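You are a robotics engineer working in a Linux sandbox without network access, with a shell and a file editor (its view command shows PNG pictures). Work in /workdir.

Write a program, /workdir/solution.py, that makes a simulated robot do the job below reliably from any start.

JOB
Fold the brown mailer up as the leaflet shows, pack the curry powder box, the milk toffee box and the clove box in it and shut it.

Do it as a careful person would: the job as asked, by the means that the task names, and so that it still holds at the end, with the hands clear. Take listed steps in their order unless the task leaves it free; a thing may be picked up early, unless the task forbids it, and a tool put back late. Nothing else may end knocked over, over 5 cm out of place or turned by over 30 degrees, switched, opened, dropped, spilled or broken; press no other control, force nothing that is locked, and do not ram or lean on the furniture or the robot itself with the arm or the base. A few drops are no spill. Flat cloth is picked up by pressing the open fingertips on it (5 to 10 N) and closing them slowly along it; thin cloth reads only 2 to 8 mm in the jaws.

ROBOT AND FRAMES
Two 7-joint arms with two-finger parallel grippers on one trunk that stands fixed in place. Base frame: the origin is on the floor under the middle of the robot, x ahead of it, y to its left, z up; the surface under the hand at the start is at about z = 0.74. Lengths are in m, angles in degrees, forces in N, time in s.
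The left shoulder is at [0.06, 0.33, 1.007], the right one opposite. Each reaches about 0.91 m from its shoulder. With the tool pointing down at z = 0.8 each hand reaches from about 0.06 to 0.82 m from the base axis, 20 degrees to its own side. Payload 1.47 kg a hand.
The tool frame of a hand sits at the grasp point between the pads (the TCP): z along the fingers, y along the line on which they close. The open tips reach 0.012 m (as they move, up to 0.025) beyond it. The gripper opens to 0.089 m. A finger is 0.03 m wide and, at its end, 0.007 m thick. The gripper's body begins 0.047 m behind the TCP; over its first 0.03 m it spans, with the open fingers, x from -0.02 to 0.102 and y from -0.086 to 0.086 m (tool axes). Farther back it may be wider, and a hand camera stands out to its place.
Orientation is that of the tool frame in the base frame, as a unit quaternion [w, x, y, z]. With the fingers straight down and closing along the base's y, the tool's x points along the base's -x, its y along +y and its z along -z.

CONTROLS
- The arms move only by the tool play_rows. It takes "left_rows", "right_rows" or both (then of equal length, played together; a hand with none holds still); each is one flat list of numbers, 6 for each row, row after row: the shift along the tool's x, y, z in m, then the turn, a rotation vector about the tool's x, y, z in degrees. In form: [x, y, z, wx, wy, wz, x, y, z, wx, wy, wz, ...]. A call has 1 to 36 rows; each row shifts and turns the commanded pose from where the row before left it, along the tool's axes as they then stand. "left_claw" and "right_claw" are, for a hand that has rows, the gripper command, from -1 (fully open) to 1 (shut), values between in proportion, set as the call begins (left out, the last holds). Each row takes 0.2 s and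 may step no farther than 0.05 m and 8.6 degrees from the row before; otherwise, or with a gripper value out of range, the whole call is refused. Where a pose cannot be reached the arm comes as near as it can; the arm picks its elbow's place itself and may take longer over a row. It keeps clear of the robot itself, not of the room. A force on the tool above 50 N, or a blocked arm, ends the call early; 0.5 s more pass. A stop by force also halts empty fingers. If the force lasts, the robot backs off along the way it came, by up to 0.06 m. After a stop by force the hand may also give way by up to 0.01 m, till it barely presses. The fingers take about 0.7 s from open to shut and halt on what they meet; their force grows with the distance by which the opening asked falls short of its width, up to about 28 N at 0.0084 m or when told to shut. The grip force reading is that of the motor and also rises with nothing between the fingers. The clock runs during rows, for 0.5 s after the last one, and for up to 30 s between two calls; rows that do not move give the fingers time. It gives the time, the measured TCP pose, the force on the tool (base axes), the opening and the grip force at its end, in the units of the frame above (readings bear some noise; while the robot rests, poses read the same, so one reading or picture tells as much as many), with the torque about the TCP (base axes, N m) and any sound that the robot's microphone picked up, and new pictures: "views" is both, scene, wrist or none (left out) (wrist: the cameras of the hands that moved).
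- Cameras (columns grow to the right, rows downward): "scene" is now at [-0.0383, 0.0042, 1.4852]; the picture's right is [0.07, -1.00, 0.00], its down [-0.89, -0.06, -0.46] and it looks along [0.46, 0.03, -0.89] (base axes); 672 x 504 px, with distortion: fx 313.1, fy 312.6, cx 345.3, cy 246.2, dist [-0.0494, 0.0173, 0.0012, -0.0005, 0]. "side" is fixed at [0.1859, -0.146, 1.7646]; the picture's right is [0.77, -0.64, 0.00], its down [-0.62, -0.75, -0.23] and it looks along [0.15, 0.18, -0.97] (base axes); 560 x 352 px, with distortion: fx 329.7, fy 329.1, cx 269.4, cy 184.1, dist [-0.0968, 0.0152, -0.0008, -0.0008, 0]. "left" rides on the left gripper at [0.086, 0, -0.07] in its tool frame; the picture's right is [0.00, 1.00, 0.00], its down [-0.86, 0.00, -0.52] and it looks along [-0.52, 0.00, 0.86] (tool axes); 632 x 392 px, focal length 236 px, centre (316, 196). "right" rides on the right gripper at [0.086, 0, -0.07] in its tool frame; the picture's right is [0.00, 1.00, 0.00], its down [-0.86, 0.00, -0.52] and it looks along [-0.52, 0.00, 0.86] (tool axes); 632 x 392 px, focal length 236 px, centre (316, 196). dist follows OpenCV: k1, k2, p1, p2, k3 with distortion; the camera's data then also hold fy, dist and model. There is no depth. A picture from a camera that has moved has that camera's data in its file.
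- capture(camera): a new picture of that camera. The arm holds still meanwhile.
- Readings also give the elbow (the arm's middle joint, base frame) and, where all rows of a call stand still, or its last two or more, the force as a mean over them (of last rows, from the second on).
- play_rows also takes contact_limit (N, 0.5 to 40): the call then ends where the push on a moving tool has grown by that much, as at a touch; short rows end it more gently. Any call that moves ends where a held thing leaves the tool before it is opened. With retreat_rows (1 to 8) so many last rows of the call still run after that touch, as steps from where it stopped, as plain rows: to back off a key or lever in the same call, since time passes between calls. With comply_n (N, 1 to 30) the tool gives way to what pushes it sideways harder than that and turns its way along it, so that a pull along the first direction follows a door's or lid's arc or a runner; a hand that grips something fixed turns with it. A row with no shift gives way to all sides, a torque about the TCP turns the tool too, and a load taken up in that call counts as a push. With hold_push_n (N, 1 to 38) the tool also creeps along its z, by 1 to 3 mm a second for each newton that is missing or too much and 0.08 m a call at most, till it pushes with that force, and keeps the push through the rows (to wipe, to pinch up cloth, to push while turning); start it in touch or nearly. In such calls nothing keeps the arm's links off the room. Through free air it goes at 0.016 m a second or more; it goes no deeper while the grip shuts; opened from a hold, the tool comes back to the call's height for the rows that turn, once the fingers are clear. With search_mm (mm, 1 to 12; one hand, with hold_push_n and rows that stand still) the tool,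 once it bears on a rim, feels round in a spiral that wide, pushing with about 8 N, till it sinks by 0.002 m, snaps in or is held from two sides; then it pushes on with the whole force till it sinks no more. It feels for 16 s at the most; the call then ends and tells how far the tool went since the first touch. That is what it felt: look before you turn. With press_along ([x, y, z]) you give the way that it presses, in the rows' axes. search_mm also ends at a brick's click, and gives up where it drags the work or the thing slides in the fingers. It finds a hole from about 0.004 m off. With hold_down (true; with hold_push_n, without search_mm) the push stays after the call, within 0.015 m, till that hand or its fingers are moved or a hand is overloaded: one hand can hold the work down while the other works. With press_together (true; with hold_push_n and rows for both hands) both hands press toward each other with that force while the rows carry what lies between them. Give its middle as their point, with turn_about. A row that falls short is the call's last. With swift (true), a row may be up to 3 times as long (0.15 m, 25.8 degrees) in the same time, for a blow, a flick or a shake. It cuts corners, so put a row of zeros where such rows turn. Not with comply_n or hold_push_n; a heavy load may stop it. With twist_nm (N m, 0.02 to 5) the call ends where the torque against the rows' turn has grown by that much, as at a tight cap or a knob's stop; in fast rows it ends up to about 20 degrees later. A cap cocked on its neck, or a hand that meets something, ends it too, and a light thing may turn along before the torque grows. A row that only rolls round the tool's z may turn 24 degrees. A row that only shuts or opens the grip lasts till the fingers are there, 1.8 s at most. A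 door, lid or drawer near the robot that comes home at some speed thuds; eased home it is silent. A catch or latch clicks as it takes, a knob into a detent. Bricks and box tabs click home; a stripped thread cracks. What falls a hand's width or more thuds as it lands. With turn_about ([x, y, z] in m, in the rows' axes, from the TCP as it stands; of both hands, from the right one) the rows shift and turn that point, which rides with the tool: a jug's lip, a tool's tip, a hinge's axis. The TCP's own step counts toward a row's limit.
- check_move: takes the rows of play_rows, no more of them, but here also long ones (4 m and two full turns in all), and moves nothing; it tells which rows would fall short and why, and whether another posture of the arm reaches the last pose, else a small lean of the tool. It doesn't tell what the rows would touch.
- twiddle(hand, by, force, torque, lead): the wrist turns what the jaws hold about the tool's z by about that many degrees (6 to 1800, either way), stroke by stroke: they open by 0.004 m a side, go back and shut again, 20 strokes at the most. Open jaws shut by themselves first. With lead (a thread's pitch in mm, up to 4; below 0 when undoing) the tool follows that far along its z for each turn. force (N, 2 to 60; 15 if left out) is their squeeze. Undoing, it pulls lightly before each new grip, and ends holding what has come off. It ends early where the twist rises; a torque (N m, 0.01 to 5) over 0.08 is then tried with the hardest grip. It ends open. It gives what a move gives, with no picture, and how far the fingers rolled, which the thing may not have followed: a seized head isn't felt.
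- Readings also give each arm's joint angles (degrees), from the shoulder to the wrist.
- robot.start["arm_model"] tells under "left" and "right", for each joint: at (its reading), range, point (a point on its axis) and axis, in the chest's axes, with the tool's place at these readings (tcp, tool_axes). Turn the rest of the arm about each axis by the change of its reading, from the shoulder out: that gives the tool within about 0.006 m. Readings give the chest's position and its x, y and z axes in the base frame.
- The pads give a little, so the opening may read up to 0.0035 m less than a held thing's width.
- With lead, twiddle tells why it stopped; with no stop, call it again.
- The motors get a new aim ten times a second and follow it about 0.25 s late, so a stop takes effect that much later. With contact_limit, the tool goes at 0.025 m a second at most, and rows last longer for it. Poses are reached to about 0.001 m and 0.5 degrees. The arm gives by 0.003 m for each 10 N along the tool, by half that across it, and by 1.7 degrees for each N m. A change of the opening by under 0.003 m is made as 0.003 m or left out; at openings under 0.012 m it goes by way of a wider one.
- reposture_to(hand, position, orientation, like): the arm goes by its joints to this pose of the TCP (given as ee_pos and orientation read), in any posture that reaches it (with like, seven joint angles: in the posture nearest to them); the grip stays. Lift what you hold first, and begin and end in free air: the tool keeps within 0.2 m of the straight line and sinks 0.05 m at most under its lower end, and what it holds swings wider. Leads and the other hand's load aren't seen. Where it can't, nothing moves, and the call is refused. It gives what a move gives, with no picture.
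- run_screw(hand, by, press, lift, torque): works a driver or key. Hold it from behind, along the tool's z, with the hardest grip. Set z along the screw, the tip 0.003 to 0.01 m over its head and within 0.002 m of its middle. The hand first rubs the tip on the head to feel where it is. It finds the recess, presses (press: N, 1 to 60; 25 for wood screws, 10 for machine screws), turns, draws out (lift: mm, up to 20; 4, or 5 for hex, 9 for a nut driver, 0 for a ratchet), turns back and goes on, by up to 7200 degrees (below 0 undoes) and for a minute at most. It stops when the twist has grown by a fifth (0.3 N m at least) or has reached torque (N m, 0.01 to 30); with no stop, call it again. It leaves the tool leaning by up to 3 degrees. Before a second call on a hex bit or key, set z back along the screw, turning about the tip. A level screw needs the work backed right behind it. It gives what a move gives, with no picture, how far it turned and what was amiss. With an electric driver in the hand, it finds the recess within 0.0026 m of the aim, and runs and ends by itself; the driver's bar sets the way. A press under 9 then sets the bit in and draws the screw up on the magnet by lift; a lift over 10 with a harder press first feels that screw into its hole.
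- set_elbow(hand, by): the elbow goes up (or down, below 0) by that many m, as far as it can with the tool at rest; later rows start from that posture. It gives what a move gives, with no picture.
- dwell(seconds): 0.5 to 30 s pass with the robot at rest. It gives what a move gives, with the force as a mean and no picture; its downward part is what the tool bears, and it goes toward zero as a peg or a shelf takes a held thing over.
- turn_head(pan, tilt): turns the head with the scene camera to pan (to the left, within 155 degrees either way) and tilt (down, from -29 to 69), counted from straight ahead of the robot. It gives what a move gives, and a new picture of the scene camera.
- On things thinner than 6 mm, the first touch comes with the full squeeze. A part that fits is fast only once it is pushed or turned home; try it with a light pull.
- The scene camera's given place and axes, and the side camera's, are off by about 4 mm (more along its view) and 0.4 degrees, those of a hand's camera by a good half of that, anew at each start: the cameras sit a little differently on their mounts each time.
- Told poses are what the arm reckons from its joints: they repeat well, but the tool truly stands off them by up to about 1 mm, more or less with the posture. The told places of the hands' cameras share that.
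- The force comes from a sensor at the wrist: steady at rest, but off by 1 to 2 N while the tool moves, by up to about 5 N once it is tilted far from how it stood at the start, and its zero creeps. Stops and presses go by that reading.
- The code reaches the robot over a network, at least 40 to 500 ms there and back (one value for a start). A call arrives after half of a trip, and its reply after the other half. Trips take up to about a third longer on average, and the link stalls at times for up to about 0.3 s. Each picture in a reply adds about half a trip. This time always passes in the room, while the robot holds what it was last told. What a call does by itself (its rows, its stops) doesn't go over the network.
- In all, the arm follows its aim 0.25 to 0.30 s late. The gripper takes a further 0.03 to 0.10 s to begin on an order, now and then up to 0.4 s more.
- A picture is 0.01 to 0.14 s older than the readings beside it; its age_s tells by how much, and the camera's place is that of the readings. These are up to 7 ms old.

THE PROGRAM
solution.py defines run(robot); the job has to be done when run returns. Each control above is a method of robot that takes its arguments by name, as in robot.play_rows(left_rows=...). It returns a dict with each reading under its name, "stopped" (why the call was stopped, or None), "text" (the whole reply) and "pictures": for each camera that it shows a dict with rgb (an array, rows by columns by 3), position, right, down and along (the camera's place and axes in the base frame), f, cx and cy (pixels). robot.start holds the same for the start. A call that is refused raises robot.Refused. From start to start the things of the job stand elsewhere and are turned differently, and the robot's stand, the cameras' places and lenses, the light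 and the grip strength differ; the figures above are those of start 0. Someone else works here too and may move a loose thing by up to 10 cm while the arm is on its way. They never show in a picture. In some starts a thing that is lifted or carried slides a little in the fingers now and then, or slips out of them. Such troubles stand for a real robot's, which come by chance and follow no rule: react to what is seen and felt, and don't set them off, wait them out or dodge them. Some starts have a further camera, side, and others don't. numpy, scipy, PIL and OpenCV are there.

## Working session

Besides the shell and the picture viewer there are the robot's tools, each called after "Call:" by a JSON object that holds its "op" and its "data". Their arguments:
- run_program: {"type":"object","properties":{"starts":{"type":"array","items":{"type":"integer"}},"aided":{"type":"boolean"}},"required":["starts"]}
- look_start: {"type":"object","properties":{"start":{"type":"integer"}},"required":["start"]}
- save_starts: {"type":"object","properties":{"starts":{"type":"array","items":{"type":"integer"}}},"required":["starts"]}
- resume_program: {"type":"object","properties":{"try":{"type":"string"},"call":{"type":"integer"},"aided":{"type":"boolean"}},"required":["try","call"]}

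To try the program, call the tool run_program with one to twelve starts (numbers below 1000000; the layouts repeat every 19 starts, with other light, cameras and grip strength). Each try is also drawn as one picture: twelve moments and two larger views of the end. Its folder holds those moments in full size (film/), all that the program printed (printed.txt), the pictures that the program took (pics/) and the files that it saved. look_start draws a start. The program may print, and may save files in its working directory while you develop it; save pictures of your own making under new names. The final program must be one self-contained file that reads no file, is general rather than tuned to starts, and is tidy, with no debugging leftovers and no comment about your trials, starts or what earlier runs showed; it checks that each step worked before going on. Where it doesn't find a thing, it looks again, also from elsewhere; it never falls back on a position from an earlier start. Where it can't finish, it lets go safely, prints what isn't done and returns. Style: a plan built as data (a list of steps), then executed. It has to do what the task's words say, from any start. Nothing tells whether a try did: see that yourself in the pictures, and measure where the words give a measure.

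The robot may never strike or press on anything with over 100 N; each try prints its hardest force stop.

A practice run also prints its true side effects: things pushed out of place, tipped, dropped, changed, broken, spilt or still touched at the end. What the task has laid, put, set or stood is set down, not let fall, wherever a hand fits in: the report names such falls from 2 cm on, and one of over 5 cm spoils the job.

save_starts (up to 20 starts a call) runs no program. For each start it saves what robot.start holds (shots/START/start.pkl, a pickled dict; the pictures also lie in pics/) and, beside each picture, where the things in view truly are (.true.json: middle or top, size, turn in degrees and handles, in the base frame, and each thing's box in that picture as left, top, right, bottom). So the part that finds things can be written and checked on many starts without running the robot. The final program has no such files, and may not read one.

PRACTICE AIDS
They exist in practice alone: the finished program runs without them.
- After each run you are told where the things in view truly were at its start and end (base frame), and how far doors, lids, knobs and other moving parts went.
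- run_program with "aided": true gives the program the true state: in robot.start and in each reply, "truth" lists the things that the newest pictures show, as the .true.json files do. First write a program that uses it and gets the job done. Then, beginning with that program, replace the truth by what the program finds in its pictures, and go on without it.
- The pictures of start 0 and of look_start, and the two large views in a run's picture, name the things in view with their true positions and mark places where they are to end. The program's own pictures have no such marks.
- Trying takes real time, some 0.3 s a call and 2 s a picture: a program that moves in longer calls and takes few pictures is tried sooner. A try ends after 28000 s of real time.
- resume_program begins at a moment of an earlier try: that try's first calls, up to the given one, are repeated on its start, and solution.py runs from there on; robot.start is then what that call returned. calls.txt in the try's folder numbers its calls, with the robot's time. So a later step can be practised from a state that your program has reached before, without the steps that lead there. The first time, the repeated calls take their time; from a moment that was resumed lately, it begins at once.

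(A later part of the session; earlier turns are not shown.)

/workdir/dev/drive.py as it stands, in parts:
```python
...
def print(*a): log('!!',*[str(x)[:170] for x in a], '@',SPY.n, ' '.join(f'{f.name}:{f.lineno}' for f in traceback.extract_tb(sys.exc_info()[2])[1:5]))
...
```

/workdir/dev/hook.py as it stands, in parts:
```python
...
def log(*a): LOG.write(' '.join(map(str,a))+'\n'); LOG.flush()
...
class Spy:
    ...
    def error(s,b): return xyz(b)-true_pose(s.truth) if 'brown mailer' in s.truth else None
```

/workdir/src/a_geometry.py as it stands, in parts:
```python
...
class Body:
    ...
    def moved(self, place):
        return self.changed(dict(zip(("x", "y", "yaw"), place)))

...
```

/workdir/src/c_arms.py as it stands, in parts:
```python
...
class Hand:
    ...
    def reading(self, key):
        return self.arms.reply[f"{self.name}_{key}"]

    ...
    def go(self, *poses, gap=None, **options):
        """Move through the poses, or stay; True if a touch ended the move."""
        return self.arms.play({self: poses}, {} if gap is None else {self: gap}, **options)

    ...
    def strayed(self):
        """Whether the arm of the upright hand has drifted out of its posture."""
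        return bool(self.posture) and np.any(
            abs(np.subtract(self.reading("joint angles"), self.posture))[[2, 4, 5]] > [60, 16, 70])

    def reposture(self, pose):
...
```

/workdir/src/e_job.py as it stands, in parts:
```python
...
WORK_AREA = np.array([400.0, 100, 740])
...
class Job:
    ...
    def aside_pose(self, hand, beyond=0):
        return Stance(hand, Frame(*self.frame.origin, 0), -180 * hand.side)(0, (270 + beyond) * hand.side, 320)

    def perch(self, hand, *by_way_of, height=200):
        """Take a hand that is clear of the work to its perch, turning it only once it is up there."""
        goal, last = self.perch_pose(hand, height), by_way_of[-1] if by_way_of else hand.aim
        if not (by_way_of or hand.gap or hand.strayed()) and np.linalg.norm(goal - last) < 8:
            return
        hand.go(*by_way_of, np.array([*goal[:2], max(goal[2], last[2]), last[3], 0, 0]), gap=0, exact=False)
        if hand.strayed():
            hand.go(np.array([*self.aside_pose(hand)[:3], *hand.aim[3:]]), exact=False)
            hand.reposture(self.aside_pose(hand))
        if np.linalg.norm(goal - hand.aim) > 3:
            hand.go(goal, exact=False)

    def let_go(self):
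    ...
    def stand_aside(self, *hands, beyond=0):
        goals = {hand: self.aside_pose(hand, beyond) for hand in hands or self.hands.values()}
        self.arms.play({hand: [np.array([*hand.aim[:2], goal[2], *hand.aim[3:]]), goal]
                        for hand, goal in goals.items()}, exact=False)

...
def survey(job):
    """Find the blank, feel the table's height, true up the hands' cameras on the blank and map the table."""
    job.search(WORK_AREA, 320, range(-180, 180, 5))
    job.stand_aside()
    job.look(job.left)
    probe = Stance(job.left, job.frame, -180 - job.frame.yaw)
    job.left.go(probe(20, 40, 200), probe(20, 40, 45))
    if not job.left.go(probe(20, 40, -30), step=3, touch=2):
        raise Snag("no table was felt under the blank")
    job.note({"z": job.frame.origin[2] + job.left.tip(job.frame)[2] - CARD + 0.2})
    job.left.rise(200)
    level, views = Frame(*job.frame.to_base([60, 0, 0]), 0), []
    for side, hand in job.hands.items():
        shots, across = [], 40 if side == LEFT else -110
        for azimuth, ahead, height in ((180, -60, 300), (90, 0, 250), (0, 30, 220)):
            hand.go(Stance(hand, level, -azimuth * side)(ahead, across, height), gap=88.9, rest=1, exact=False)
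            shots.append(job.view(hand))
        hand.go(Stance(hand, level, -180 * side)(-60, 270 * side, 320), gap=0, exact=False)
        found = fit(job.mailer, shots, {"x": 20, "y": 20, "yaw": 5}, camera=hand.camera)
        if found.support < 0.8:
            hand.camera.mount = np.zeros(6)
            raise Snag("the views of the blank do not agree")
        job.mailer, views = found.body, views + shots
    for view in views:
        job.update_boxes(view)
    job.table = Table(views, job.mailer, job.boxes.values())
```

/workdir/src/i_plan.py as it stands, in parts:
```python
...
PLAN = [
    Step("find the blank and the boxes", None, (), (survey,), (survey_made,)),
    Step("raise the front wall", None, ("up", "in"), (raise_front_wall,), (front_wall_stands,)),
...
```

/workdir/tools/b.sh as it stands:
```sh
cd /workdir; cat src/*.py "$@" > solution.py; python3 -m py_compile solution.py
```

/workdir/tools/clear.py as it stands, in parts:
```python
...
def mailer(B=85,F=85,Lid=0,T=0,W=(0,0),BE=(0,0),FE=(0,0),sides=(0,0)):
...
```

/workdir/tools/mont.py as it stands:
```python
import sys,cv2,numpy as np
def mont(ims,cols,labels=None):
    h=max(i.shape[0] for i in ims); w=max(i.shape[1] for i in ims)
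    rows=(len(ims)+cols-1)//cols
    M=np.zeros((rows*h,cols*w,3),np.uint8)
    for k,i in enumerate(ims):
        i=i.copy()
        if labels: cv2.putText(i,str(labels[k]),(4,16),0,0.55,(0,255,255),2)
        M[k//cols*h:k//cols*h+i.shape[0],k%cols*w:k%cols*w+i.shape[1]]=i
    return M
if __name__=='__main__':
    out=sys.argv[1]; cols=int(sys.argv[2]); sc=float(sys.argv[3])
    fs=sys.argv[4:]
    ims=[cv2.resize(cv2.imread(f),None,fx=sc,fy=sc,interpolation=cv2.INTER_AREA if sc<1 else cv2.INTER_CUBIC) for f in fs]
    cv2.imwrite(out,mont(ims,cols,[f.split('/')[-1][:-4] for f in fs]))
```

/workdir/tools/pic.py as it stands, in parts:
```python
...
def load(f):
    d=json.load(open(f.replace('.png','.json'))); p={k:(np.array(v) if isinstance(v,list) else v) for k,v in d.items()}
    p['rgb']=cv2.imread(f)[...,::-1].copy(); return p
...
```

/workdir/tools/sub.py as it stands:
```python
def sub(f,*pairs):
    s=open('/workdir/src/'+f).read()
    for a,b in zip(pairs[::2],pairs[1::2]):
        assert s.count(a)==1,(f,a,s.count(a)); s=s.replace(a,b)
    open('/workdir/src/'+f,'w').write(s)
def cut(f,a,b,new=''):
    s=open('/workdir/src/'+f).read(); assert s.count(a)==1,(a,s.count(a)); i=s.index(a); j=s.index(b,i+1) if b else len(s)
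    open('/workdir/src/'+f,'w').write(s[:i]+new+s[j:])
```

```bash
cd /workdir && cat src/b_vision.py
```

```text
# ---------------------------------------------------------------- vision

def ramp(values, low, high):
    return np.clip((values - low) / (high - low), 0, 1)


def level_grid(middle, span, cell):
    """Points a cell apart that reach span from the middle along x and y."""
    size = int(span / cell)
    return middle + cell * np.moveaxis(np.mgrid[-size:size + 1, -size:size + 1, 0:1][..., 0], 0, -1)


def sample(image, pixels, outside=0.0):
    return ndimage.map_coordinates(image, [pixels[..., 1], pixels[..., 0]], order=1, cval=outside)


class Camera:
    """What is learnt of one camera: how it sits on its mount, and the table's colour in its pictures."""

    def __init__(self):
        self.mount, self.table = np.zeros(6), None


class View:
    """One picture. Its colours are logarithms, taken relative to the table's colour."""

    def __init__(self, picture, camera, around):
        self.camera, self.lens = camera, picture
        self.place = 1000 * np.array(picture["position"], float)
        self.axes = np.array([picture[key] for key in ("right", "down", "along")], float)
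        rgb = picture["rgb"].astype(np.float32)
        self.shape = rgb.shape[:2]
        red, green, blue = np.moveaxis(np.log(cv2.GaussianBlur(rgb, (0, 0), 0.9) + 4), 2, 0)
        colours = np.array([red - blue, green - (red + blue) / 2, (red + green + blue) / 3])
        camera.table = self.table_colour(colours, around)
        self.warmth, self.green, self.light = colours - camera.table[:, None, None]
        self.balanced = cv2.GaussianBlur(rgb, (0, 0), 0.6) + 4
        self.balanced /= np.exp([camera.table[0] / 2, camera.table[1], -camera.table[0] / 2])
        self.lit = ramp(self.light, -1.35, -1.1)
        self.card = (ramp(self.warmth, 0.18, 0.36) * ramp(self.warmth, 0.95, 0.75)
                     * ramp(abs(self.green), 0.14, 0.08) * self.lit)

    def table_colour(self, colours, around):
        spots = level_grid(around + [100, 0, 0], 280, 6).reshape(-1, 3)
        found = np.array([sample(plane, self.project(spots), np.nan) for plane in colours]).T
        found = found[np.isfinite(found[:, 0])]
        colour = self.camera.table
        if len(found) > 100:
            found = found[found[:, 2] > np.median(found[:, 2]) - 0.4]
            colour = np.percentile(found[:, :2], 20, 0) if colour is None else colour
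            for width in (0.12, 0.08, 0.05):
                alike = found[abs(found[:, 0] - colour[0]) < width]
                colour = np.median(alike, 0) if len(alike) > 100 else colour
        if colour is None or len(colour) < 3:
            raise Snag("no table is in view")
        return colour

    def project(self, points, mount=None):
        mount = self.camera.mount if mount is None else mount
        turn = Rotation.from_rotvec(mount[3:], degrees=True).as_matrix()
        local = ((points - self.place) @ self.axes.T - mount[:3]) @ turn
        depth = np.maximum(local[..., 2], 5)
        x, y = local[..., 0] / depth, local[..., 1] / depth
        if self.lens.get("dist") is not None:
            k1, k2, p1, p2, k3 = self.lens["dist"]
            r2 = np.minimum(x * x + y * y, 3)
            gain = 1 + r2 * (k1 + r2 * (k2 + r2 * k3))
            x, y = (x * gain + 2 * p1 * x * y + p2 * (r2 + 2 * x * x),
                    y * gain + 2 * p2 * x * y + p1 * (r2 + 2 * y * y))
        return np.stack([self.lens["f"] * x + self.lens["cx"],
                         self.lens.get("fy", self.lens["f"]) * y + self.lens["cy"]], -1)

    def shows(self, body):
        pixels = self.project(np.concatenate(list(body.corners().values())))
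        return np.all((pixels > 0) & (pixels < self.shape[::-1]))

    def silhouette(self, body, leave_out=()):
        mask = np.zeros(self.shape, np.float32)
        for name, corners in body.corners().items():
            if name not in leave_out:
                pixels = np.clip(self.project(corners), -4000, 4000)
                cv2.fillConvexPoly(mask, cv2.convexHull(np.round(16 * pixels).astype(np.int32)), 1, shift=4)
        return mask

    def contour(self, body, leave_out=()):
        """The rim points that bound the body in this picture: which, on which face, where, and their normals."""
        wanted = [index for index, name in enumerate(body.panels) if name not in leave_out]
        mask, every = self.silhouette(body), np.flatnonzero(np.isin(body.rim[:, 0], wanted))
        under, top = (self.project(body.rim_points(every, face)) for face in (-0.5, 0.5))
        along = self.project(body.rim_points(every, 0.5, ahead=1)) - top
        size = np.linalg.norm(along, axis=1)
        normal = np.column_stack([along[:, 1], -along[:, 0]]) / np.maximum(size, 1e-9)[:, None]
        every, under, top, size = (np.concatenate([part, part]) for part in (every, under, top, size))
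        normal = np.concatenate([normal, -normal])
        on_top = np.sum((top - under) * normal, 1) > 0
        pixels = np.where(on_top[:, None], top, under)
        keep = (size > 0.15) & np.all((pixels > 6) & (pixels < np.array(self.shape[::-1]) - 7), 1)
        for out in (2, 4):
            keep &= sample(mask, pixels + out * normal) < 0.3
        return every[keep], on_top[keep] - 0.5, pixels[keep], normal[keep]

    def edges(self, colour, contrast, pixels, normal, reach):
        """How far along each normal the colour ends, and whether it does so within reach."""
        steps = np.arange(-reach - 2.5, reach + 2.6, 0.5)
        line = pixels[:, None] + steps[:, None] * normal[:, None]
        inside, lit, level = (sample(image, line) for image in (colour, self.lit, contrast))
        fall = (level[:, :-2] - level[:, 2:])[:, 3:-3]
        ends = (inside[:, :-10] - inside[:, 10:] > 0.45) & (lit[:, 10:] > 0.5)
        ends &= (fall[:, 1:-1] >= fall[:, :-2]) & (fall[:, 1:-1] >= fall[:, 2:])
        score = ends * fall[:, 1:-1] / (1 + (steps[5:-5] / reach) ** 2)
        row, best = np.arange(len(pixels)), score.argmax(1)
        before, peak, after = (fall[row, best + k] for k in range(3))
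        fine = 0.25 * (after - before) / np.maximum(2 * peak - before - after, 1e-6)
        return steps[5:-5][best] + np.clip(fine, -0.25, 0.25), score[row, best] > 0

    def card_colour(self):
        return self.card, self.balanced[..., 0] - self.balanced[..., 2]


Fit = namedtuple("Fit", "body support doubt")


def fit(body, views, spread, colour=View.card_colour, camera=None, slack=1.2, leave_out=()):
    """Pull the body's outline on to the edges in the views.

    spread names the parts of the state that may change, and by about how much. Where a camera is
    given, its mount is fitted too. Gives the body, the share of its outline that the pictures bear
    out, and the doubt left in each part.
    """
    keys, count = list(spread), len(spread)
    scale = np.array(list(spread.values()) + ([3, 3, 3, 0.3, 0.3, 0.3] if camera else []), float)
    start = np.array([body.state[key] for key in keys] + ([0] * 6 if camera else []), float)
    values = start.copy()
    colours = [colour(view) for view in views]

    def posed(trial):
        return body.changed(dict(zip(keys, trial))), trial[count:] if camera else None

    for reach in slack * np.array([8, 5, 3.5, 2.5, 1.7, 1.7]) // 0.5 * 0.5:
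        slopes, misses, expected = [], [], 0
        current = posed(values)[0]
        for view, (inside, contrast) in zip(views, colours):
            picks, face, pixels, normal = view.contour(current, leave_out)
            if not len(picks):
                continue
            miss, found = view.edges(inside, contrast, pixels, normal, reach)
            expected += np.sum(sample(view.lit, pixels + 3 * normal) > 0.5)
            columns = []
            for nudge in 0.05 * np.eye(len(values)):
                trial, mount = posed(values + nudge)
                shift = view.project(trial.rim_points(picks, face), mount) - pixels
                columns.append(np.sum(shift * normal, 1) / 0.05)
            slopes.append(np.array(columns).T[found])
            misses.append(miss[found])
        if sum(map(len, misses)) < 12:
            return Fit(body, 0.0, dict(spread))
        slopes, misses, step = np.concatenate(slopes), np.concatenate(misses), np.zeros(len(values))
        for width in np.array([1, 0.6, 0.3, 0.3]) * reach:
            weight = 0.5 / (1 + ((misses - slopes @ step) / width) ** 2) ** 2
            sureness = slopes.T @ (weight[:, None] * slopes) + np.diag(scale ** -2)
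            step = np.linalg.solve(sureness, slopes.T @ (weight * misses) + (start - values) / scale ** 2)
        values = values + step
        if camera:
            camera.mount = values[count:]
    support = np.sum(abs(misses - slopes @ step) < slack) / max(expected, 1)
    return Fit(posed(values)[0], support, dict(zip(keys, np.sqrt(np.diag(np.linalg.inv(sureness))))))


def search(body, view, middle, span, yaws):
    """The place within span of middle where the mailer's silhouette covers card, with none around it."""
    cell, half = 4, 320
    near, wide = level_grid(middle, half, cell), level_grid(middle, half + span, cell)
    ground = sample(view.card, view.project(wide))
    tall, best = body.above(80), (-1, body)
    for yaw in yaws:
        trial = body.changed({"x": middle[0], "y": middle[1], "yaw": yaw})
        low, whole = (sample(view.silhouette(trial, names), view.project(near)) for names in (tall, ()))
        ring = cv2.dilate(low, np.ones((11, 11))) * (1 - cv2.dilate(whole, np.ones((3, 3))))
        score = cv2.matchTemplate(ground, low / max(low.sum(), 1) - ring / max(ring.sum(), 1), cv2.TM_CCORR)
        spot = np.unravel_index(score.argmax(), score.shape)
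        x, y = wide[spot][:2] + half
        if score[spot] > best[0]:
            best = (score[spot], trial.changed({"x": x, "y": y}))
    return best


# A box's size; the way its colour points (from warm to green) and how far it does where pale and where full;
# and the least and the most warmth and green that it shows in the shade of the tray.
Kind = namedtuple("Kind", "length width height hue pale full shaded")
BOXES = {
    "curry powder box": Kind(85, 40, 20, 14, 0.27, 0.8, ((1.25, 0.25), (9, 9))),
    "milk toffee box": Kind(80, 42, 18, -44, 0.17, 0.33, ((0.3, -9), (0.85, -0.18))),
    "clove box": Kind(72, 36, 18, 70, 0.09, 0.25, ((0.1, 0.25), (0.6, 9))),
}


def box_colours(name, view, mailer):
    """Two maps of a box's colour: its full pixels with all the pale ones that join them, and with the nearest only."""
    kind = BOXES[name]
    along = view.warmth * cos(kind.hue) + view.green * sin(kind.hue)
    across = view.green * cos(kind.hue) - view.warmth * sin(kind.hue)
    alike = (abs(across) < 0.07 + 0.14 * along) & (view.light > -1.6)
    full = ndimage.binary_opening(alike & (along > kind.full), np.ones((2, 2)))
    pale = alike & (along > kind.pale) & (cv2.dilate(view.silhouette(mailer), np.ones((5, 5))) == 0)
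    return [ndimage.binary_dilation(full, iterations=reach, mask=pale) for reach in (0, 2)]


def filled(tinted):
    """Each patch of the map filled out to its hull, with soft edges."""
    labels, _ = ndimage.label(cv2.dilate(tinted.astype(np.uint8), np.ones((3, 3))))
    blobs = np.zeros(tinted.shape, np.float32)
    for index in np.flatnonzero(np.bincount(labels[tinted], minlength=1) > 25):
        pixels = np.argwhere(tinted & (labels == index))[:, ::-1].astype(np.int32)
        cv2.fillConvexPoly(blobs, cv2.convexHull(pixels), 1)
    return cv2.GaussianBlur(blobs, (0, 0), 0.8)


def find_box(name, view, mailer, middle, span):
    """The box of this name within span of middle (a point on what it lies on), or None."""
    kind = BOXES[name]
    grid = level_grid(middle + [0, 0, kind.height / 2], span, 2)
    outline = mirrored([(-kind.length / 2, kind.width / 2), (kind.length / 2, kind.width / 2)])
    box, best = Body({"box": Panel(None, (0, 0), 0, outline)}, kind.height, middle[2]), Fit(None, 0.5, {})
    for blobs in map(filled, box_colours(name, view, mailer)):
        labels, count = ndimage.label(sample(blobs, view.project(grid)) > 0.5)
        for index in range(1, count + 1):
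            (x, y), sides, yaw = cv2.minAreaRect(grid[labels == index][:, :2].astype(np.float32))
            if abs(max(sides) - kind.length - 10) < 30 and abs(min(sides) - kind.width - 10) < 30:
                guess = box.changed({"x": x, "y": y, "yaw": yaw + 90 * (sides[0] < sides[1])})
                found = fit(guess, [view], {"x": 15, "y": 15, "yaw": 20}, lambda _: (blobs, blobs), slack=2.5)
                if view.shows(found.body):
                    best = max(best, found, key=lambda trial: trial.support)
        if best.support > 0.85:
            break
    return best.body


def ends_in_place(name, view, frame):
    """Whether a box that should lie at this frame, with its x toward the camera, has its near end there."""
    kind = BOXES[name]
    spots = [[(kind.length / 2 + out, across, 0) for across in range(-8, 9, 2)] for out in (-12, 10)]
    pixels = view.project(frame.to_base(spots))
    end, beyond = np.array([np.median(sample(plane, pixels), 1) for plane in (view.warmth, view.green)]).T
    return end @ [cos(kind.hue), sin(kind.hue)] > kind.full and np.linalg.norm(end - beyond) > kind.full / 2
```

```bash
cd /workdir && ls runs/092_start217/pics | head -14; python3 tools/mont.py /tmp/m.png 3 0.66 $(ls runs/092_start217/pics/*scene.png | head -6); cat tools/t1.py | head -40; cat tools/mock.py | head -30
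```

```text
000_left.json
000_left.png
000_right.json
000_right.png
000_scene.json
000_scene.png
000_side.json
000_side.png
001_scene.json
001_scene.png
002_scene.json
002_scene.png
003_scene.json
003_scene.png
import sys,pickle,time; sys.path.insert(0,'tools')
from geo import truth
from mont import mont
exec(open('src/a_geometry.py').read()+open('src/b_vision.py').read())
def true_pose(T):
    m=T['brown mailer']; O=np.array(m['centre'][:2])*1000; yaw=m['yaw']+90
    K={'left outer wall':(0,95.8),'right outer wall':(0,-95.8),'back wall':(56.5,0),'front wall':(-56.5,0)}
    a=[(0,0)]; q=[O]
    for k,v in K.items():
        if 'brown mailer '+k in T: a.append(v); q.append(np.array(T['brown mailer '+k]['pivot'][:2])*1000)
    a=np.array(a)@[1,1j]; q=np.array(q)@[1,1j]
    if len(a)>2:
        w=np.degrees(np.angle(np.sum((q-q.mean())*np.conj(a-a.mean())))); yaw=(yaw+w)/2
        o=np.mean(q-a*np.exp(1j*np.radians(yaw))); O=o.real,o.imag
    return np.array([*O,yaw])
xyz=lambda b:np.array([b.state[k] for k in('x','y','yaw')])
np.set_printoptions(suppress=True,precision=1,linewidth=200)
if __name__=='__main__':
  for s in range(19):
    d=pickle.load(open(f'shots/{s}/start.pkl','rb')); t=true_pose(truth(s)); t0=time.time()
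    m=Body(mailer_panels(),2.9,740.); mid=np.array([400,130,740.])
    v=View(d['pictures']['scene'],Camera(),mid); sc,b=search(m,v,mid,300,range(-180,180,5))
    f=fit(b,[v],dict(x=20,y=20,yaw=5)); 
    w=View(d['pictures']['left'],Camera(),f.body.frame.origin); g=fit(f.body,[w],dict(x=20,y=20,yaw=5))
    print(s,round(sc,2),xyz(b)-t,xyz(f.body)-t,round(f.support,2),xyz(g.body)-t,round(g.support,2),np.array(list(g.doubt.values()))*10,round(time.time()-t0,1))
"""Dry run of the plan with a kinematic stand-in, to catch slips of the pen."""
import sys,os,pickle,zlib,glob; os.chdir('/workdir'); sys.path.insert(0,'tools')
exec(open('tools/caps.py').read())
D=pickle.loads(zlib.decompress(open('runs/051_start9/state_01.z','rb').read())); S=pickle.load(open('shots/9/start.pkl','rb'))
PIC=[c for c in caps('049_start9') if c['cam']=='right'][-1]['p']
class Mock:
    class Refused(Exception): pass
    def __init__(s): s.start=dict(S); s.r=dict(S); s.n=0; s.rows=0
    def play_rows(s,**k):
        s.n+=1; r=s.r=dict(s.r); r['stopped']=None
        for h in('left','right'):
            if h+'_rows' not in k: continue
            rows=np.reshape(k[h+'_rows'],(-1,6)); assert 1<=len(rows)<=36 and np.linalg.norm(rows[:,:3],axis=1).max()<=.05 and np.linalg.norm(rows[:,3:],axis=1).max()<=8.6,(np.linalg.norm(rows[:,:3],axis=1).max(),np.linalg.norm(rows[:,3:],axis=1).max())
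            p=np.array(r[h+'_ee_pos']); R=Rotation.from_quat(np.roll(r[h+'_orientation'],-1)); s.rows+=len(rows)
            for q in rows: p=p+R.apply(q[:3]); R=R*Rotation.from_rotvec(q[3:],degrees=True)
            r[h+'_ee_pos']=p; r[h+'_orientation']=np.roll(R.as_quat(),1)
            if h+'_claw' in k: r[h+'_finger_gap']=np.interp(k[h+'_claw'],[-1,0,.6,1],[88.9,44.5,17.5,0])/1000
        if k.get('contact_limit',9)<=3: r['stopped']='as much as'
        return r
    def dwell(s,**k): return s.r
    set_elbow=dwell
    def capture(s,camera): return dict(pictures={camera:PIC})
def grasp(hand,least,most,*poses):
    hand.go(*poses,gap=0,rest=5); hand.arms.reply[hand.name+'_finger_gap']=(least+most)/2000
Job.locate=lambda s,h,d=():(s.view(h),0)
g=Job.gauge
def gauge(s,v,c): g(s,v,c); s.note(c[0])
Job.gauge=gauge
def mkbox(k):
    q=BOXES[k]; b=Body({"box":Panel(None,(0,0),0,mirrored([(-q.length/2,q.width/2),(q.length/2,q.width/2)]))},q.height,0); b.state=D['boxes'][k][0]; return b
```

View /tmp/m.png

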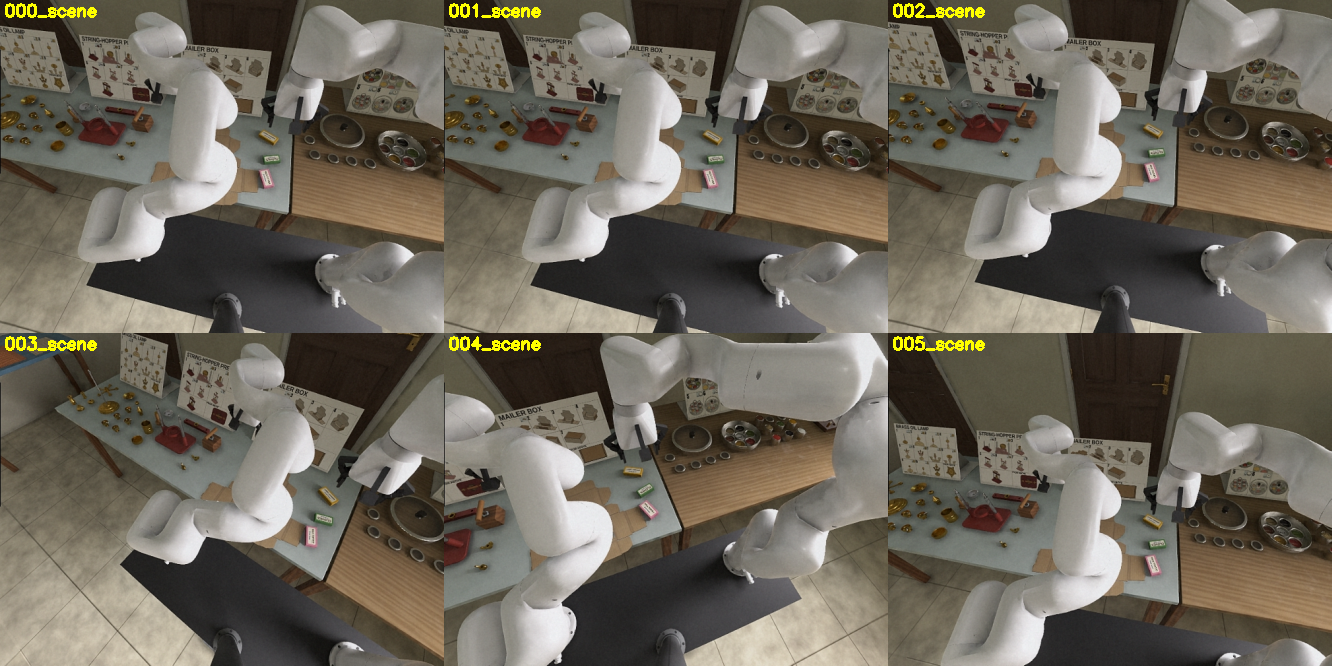

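Call:
{"op": "save_starts", "data": {"starts": [217,1000,1001,1002,1003,1004,1005,1006,1007,1008,1009,1010,1011,1012,1013,1014,1015,1016,1017,1018]}}

```text
shots/217: start.pkl, pics/000_scene.true.json, pics/000_right.true.json, pics/000_left.true.json, pics/000_side.true.json
shots/1000: start.pkl, pics/000_scene.true.json, pics/000_right.true.json, pics/000_left.true.json, pics/000_side.true.json
shots/1001: start.pkl, pics/000_scene.true.json, pics/000_right.true.json, pics/000_left.true.json, pics/000_side.true.json
shots/1002: start.pkl, pics/000_scene.true.json, pics/000_right.true.json, pics/000_left.true.json, pics/000_side.true.json
shots/1003: start.pkl, pics/000_scene.true.json, pics/000_right.true.json, pics/000_left.true.json, pics/000_side.true.json
shots/1004: start.pkl, pics/000_scene.true.json, pics/000_right.true.json, pics/000_left.true.json, pics/000_side.true.json
shots/1005: start.pkl, pics/000_scene.true.json, pics/000_right.true.json, pics/000_left.true.json, pics/000_side.true.json
shots/1006: start.pkl, pics/000_scene.true.json, pics/000_right.true.json, pics/000_left.true.json, pics/000_side.true.json
shots/1007: start.pkl, pics/000_scene.true.json, pics/000_right.true.json, pics/000_left.true.json, pics/000_side.true.json
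shots/1008: start.pkl, pics/000_scene.true.json, pics/000_right.true.json, pics/000_left.true.json, pics/000_side.true.json
shots/1009: start.pkl, pics/000_scene.true.json, pics/000_right.true.json, pics/000_left.true.json, pics/000_side.true.json
shots/1010: start.pkl, pics/000_scene.true.json, pics/000_right.true.json, pics/000_left.true.json, pics/000_side.true.json
shots/1011: start.pkl, pics/000_scene.true.json, pics/000_right.true.json, pics/000_left.true.json, pics/000_side.true.json
shots/1012: start.pkl, pics/000_scene.true.json, pics/000_right.true.json, pics/000_left.true.json, pics/000_side.true.json
shots/1013: start.pkl, pics/000_scene.true.json, pics/000_right.true.json, pics/000_left.true.json, pics/000_side.true.json
shots/1014: start.pkl, pics/000_scene.true.json, pics/000_right.true.json, pics/000_left.true.json, pics/000_side.true.json
shots/1015: start.pkl, pics/000_scene.true.json, pics/000_right.true.json, pics/000_left.true.json, pics/000_side.true.json
shots/1016: start.pkl, pics/000_scene.true.json, pics/000_right.true.json, pics/000_left.true.json, pics/000_side.true.json
shots/1017: start.pkl, pics/000_scene.true.json, pics/000_right.true.json, pics/000_left.true.json, pics/000_side.true.json
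shots/1018: start.pkl, pics/000_scene.true.json, pics/000_right.true.json, pics/000_left.true.json, pics/000_side.true.json
```

```bash
cd /workdir && python3 - <<'PY'
import pickle,glob,numpy as np
np.set_printoptions(suppress=True,linewidth=200)
rows=[]
for f in glob.glob('shots/*/start.pkl'):
    n=int(f.split('/')[1]); d=pickle.load(open(f,'rb'))
    rows.append((n%19,n,np.round(d['left_joint angles']).astype(int),np.round(1000*np.array(d['left_ee_pos'])).astype(int),np.round(d['right_joint angles']).astype(int),np.round(1000*np.array(d['right_ee_pos'])).astype(int)))
for r in sorted(rows,key=lambda r:r[:2]): print(*r)
PY
```

```text
0 0 [  69  -22  -38  115  -14   83 -145] [ 425  185 1082] [ 104  -32  -91  111  -33   72 -156] [ 550 -330  967]
0 1007 [  46  -13  -20  120   -5   72 -151] [ 436  157 1027] [ -73   52   99  108  -52   86 -143] [ 550 -330  966]
1 1 [  39  -15  -14  115   -4   80 -153] [ 430  170 1073] [ -72   24   95  112  -25   73 -148] [ 523 -229  995]
1 1008 [ -27   19   44   98  -14   69 -160] [596 229 974] [  81  -29  -49  123  -22   78 -139] [ 423 -188 1032]
2 2 [ 102  -30  -82  113  -31   74 -150] [526 276 988] [ -73   53  101  106  -51   89 -143] [ 549 -330  988]
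2 1009 [  44  -21  -20  120   -8   80 -153] [ 416  203 1065] [ 104  -32  -91  111  -33   72 -156] [ 550 -330  966]
3 3 [  38  -22  -16  124   -6   78 -156] [ 411  213 1054] [  42   -7  -13  118   -2   69 -150] [ 446 -121 1004]
3 1010 [  87  -32  -65  124  -30   73 -145] [469 255 987] [  83  -18  -50  117  -14   75 -142] [ 441 -142 1032]
4 4 [  37  -24  -17  128   -7   75 -156] [ 405  224 1037] [  85  -24  -50  114  -18   82 -140] [ 434 -162 1066]
4 1011 [  64  -39  -36  124  -21   89 -145] [ 382  262 1082] [  48  -19  -11  117   -4   81 -142] [ 375 -112 1078]
5 5 [  53  -26  -27  120  -12   84 -151] [ 407  220 1082] [  82  -27  -50  124  -21   75 -139] [ 426 -181 1019]
5 1012 [  67  -22  -44  116  -16   81 -152] [ 452  236 1067] [  42   -8  -13  118   -2   69 -150] [ 445 -125 1009]
6 6 [  76  -31  -58  125  -27   74 -149] [ 457  280 1001] [  56  -10  -26  112   -4   77 -149] [ 444 -129 1055]
6 1013 [  50  -33  -28  124  -15   86 -152] [ 383  259 1081] [  83  -20  -51  122  -16   72 -141] [ 437 -152 1009]
7 7 [  27   -5    2  120    0   65 -150] [450 110 982] [  73  -43  -42  126  -27   89 -139] [ 386 -256 1064]
7 1014 [  33  -11    6  114    1   77 -141] [ 387   59 1055] [-60 -20  48 122  15  72 162] [ 471 -366 1014]
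8 8 [  76  -31  -52  127  -25   75 -144] [ 434  238 1006] [  83  -17  -50  113  -13   78 -142] [ 441 -140 1055]
8 217 [  76   67 -112  115   60   98  134] [505 336 980] [  43  -13   -5  114   -1   79 -141] [ 384  -77 1068]
8 1015 [  75  -32  -55  125  -26   76 -148] [ 448  272 1012] [  42   -8  -14  119   -2   69 -151] [ 445 -128 1004]
9 9 [  38  -19  -15  119   -5   79 -155] [ 420  192 1065] [  55  -10  -26  115   -5   75 -149] [ 443 -134 1041]
9 1016 [  70  -21  -46  117  -15   79 -152] [ 456  224 1053] [  23   -4    3  108    0   76 -154] [ 473 -129 1048]
10 10 [  39  -16  -14  122   -4   74 -153] [ 429  173 1034] [ -59   38   84  100  -38   78 -148] [ 583 -276  978]
10 1017 [ 122  -31  -92  107  -32   74 -141] [539 197 982] [  84  -26  -49  117  -20   81 -139] [ 429 -175 1058]
11 11 [  36  -25  -16  124   -7   80 -157] [ 401  231 1063] [  83  -21  -52  123  -17   71 -141] [ 435 -157 1002]
11 1018 [  92  -30  -64  107  -27   88 -148] [ 486  264 1081] [  27   -2    5  110    0   72 -148] [ 456  -79 1022]
12 12 [  55  -10  -25  116   -4   73 -149] [ 445  128 1031] [  90  -46  -56  120  -36   90 -135] [ 434 -256 1046]
12 1000 [  40  -12  -13  119   -3   72 -152] [ 438  150 1029] [  79  -34  -45  121  -24   85 -139] [ 410 -215 1066]
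13 13 [  37  -24  -17  129   -7   74 -156] [ 407  221 1027] [  83  -19  -50  118  -15   75 -142] [ 439 -147 1035]
13 1001 [  76  -19  -65  115  -18   73 -163] [ 502  309 1018] [  84  -25  -49  115  -19   82 -140] [ 431 -169 1069]
14 14 [  78  -47  -52  121  -36   92 -144] [ 427  321 1058] [  24    5   13   92   -1   82 -142] [ 463  -26 1079]
14 1002 [  59  -36  -33  124  -19   88 -148] [ 384  259 1082] [  31   -4    0  111    0   73 -149] [ 453  -94 1027]
15 15 [  54  -19  -16  117   -5   81 -140] [ 376  108 1076] [  78  -36  -45  124  -25   84 -139] [ 406 -223 1054]
15 1003 [  58  -10  -28  113   -5   76 -148] [ 445  128 1049] [  74  -42  -43  127  -27   87 -139] [ 389 -251 1056]
16 16 [  39  -19  -15  120   -5   78 -154] [ 421  191 1055] [  83  -18  -50  115  -14   78 -142] [ 440 -145 1050]
16 1004 [  39  -18  -15  120   -5   78 -154] [ 422  190 1056] [  83  -17  -51  119  -14   73 -142] [ 441 -140 1020]
17 17 [  53  -24  -27  118  -11   83 -151] [ 412  212 1082] [ -27   24   49   93  -19   71 -155] [ 605 -205  975]
17 1005 [  87  -31  -66  124  -30   72 -145] [470 255 982] [  96  -33  -68  117  -31   78 -141] [ 481 -232 1012]
18 18 [  64  -36  -36  124  -20   87 -145] [ 389  249 1074] [  42   -8  -13  122   -2   66 -151] [ 445 -130  991]
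18 1006 [  75  -25  -63  118  -23   75 -159] [ 488  320 1014] [ -64   30   94  111  -31   74 -140] [ 521 -194  985]
```

```bash
cd /workdir && sed -n '/^class Body/,$p' src/a_geometry.py | head -40; python3 - <<'PY'
exec(open('tools/sub.py').read())
sub('e_job.py',
'''        if hand.strayed():
            hand.go(np.array([*self.aside_pose(hand)[:3], *hand.aim[3:]]), exact=False)
            hand.reposture(self.aside_pose(hand))
        if np.linalg.norm(goal - hand.aim) > 3:
            hand.go(goal, exact=False)
''','''        self.restore_posture(hand)
        if np.linalg.norm(goal - hand.aim) > 3:
            hand.go(goal, exact=False)

    def restore_posture(self, hand):
        if hand.strayed():
            hand.go(np.array([*self.aside_pose(hand)[:3], *hand.aim[3:]]), exact=False)
            hand.reposture(self.aside_pose(hand))
''',
'''    job.search(WORK_AREA, 320, range(-180, 180, 5))
''','''    job.mailer = job.mailer.moved([*WORK_AREA[:2], 0])
    job.stand_aside()
    for hand in job.hands.values():
        job.restore_posture(hand)
    job.search(WORK_AREA, 320, range(-180, 180, 5))
''')
sub('i_plan.py','None, (), (survey,)','None, ("up", "out"), (survey,)')
sub('c_arms.py','''        return bool(self.posture) and np.any(
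            abs(np.subtract(self.reading("joint angles"), self.posture))[[2, 4, 5]] > [60, 16, 70])
''','''        return np.any(abs(np.subtract(self.reading("joint angles"), self.posture))[[2, 4, 5]] > [60, 16, 70])
''')
PY
cat > dev/e24.py <<'EOF'

UNTIL=2
_search=search; _rep=Hand.reposture
def search(*a):
    r=_search(*a); log('   SEARCH %.2f'%r[0], r[1].place, SPY.error(r[1])); return r
def reposture(self,pose):
    a=np.round(self.reading('joint angles')); _rep(self,pose); log('   REPOSTURE',self.name,a,np.round(self.reading('joint angles')))
Hand.reposture=reposture
EOF
sh tools/b.sh dev/hook.py dev/drive.py dev/e24.py; python3 tools/lint.py
```

```text
class Body:
    """A thing of hinged panels; `state` holds its place and the angle of each fold."""

    def __init__(self, panels, thickness, z):
        self.panels, self.thickness = panels, thickness
        self.state = dict.fromkeys(panels, 0.0) | {"x": 0.0, "y": 0.0, "z": z, "yaw": 0.0}
        rim = []
        for index, panel in enumerate(panels.values()):
            corners = np.array(panel.outline, float)
            for a, b in zip(corners, np.roll(corners, -1, 0)):
                length = np.linalg.norm(b - a)
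                count = int(length / 4)
                rim += [[index, *(a + (b - a) * (k + 0.5) / count), *((b - a) / length)] for k in range(count)]
        self.rim = np.array(rim)

    def changed(self, changes):
        other = copy.copy(self)
        other.state = self.state | changes
        return other

    @property
    def place(self):
        return np.array([self.state[key] for key in ("x", "y", "yaw")])

    def moved(self, place):
        return self.changed(dict(zip(("x", "y", "yaw"), place)))

    @property
    def frame(self):
        return Frame(*(self.state[key] for key in ("x", "y", "z", "yaw")))

    def placements(self):
        """The axes and the origin of each panel's middle plane, in the base frame."""
        frame, placed = self.frame, {}
        for name, panel in self.panels.items():
            axes, origin = placed[panel.parent] if panel.parent else (
                frame.axes, frame.to_base([0, 0, self.thickness / 2]))
            c, s = cos(self.state[name]), sin(self.state[name])
            placed[name] = (axes @ about_z(panel.heading) @ [[c, 0, -s], [0, 1, 0], [s, 0, c]],
                            origin + axes[:, :2] @ panel.hinge)
unused def run
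unused def run
unused in run {'SPY'}
unused in __init__ {'image'}
line 1776 149
line 1790 157
line 1797 149
line 1806 276
line 1807 135
line 1810 213
line 1811 230
line 1813 177
line 1816 153
line 1821 121
line 1822 150
line 1829 194
line 1837 128
line 1841 157
line 1844 121
line 1848 154
line 1849 220
line 1856 123
line 1865 128
line 1878 133
[] 0 1880
```

```bash
cd /workdir && python3 - <<'PY'
exec(open('tools/sub.py').read())
sub('e_job.py',
'''        self.restore_posture(hand)
        if np.linalg.norm(goal - hand.aim) > 3:
            hand.go(goal, exact=False)

    def restore_posture(self, hand):
        if hand.strayed():
            hand.go(np.array([*self.aside_pose(hand)[:3], *hand.aim[3:]]), exact=False)
            hand.reposture(self.aside_pose(hand))
''','''        if hand.strayed():
            hand.go(np.array([*self.aside_pose(hand)[:3], *hand.aim[3:]]), exact=False)
            hand.reposture(self.aside_pose(hand))
        if np.linalg.norm(goal - hand.aim) > 3:
            hand.go(goal, exact=False)
''','        job.restore_posture(hand)\n','        hand.reposture(job.aside_pose(hand))\n')
PY
sed -n '/^def survey/,/job.look/p' src/e_job.py | head; sh tools/b.sh dev/hook.py dev/drive.py dev/e24.py
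```

```text
def survey(job):
    """Find the blank, feel the table's height, true up the hands' cameras on the blank and map the table."""
    job.mailer = job.mailer.moved([*WORK_AREA[:2], 0])
    job.stand_aside()
    for hand in job.hands.values():
        hand.reposture(job.aside_pose(hand))
    job.search(WORK_AREA, 320, range(-180, 180, 5))
    job.stand_aside()
    job.look(job.left)
```

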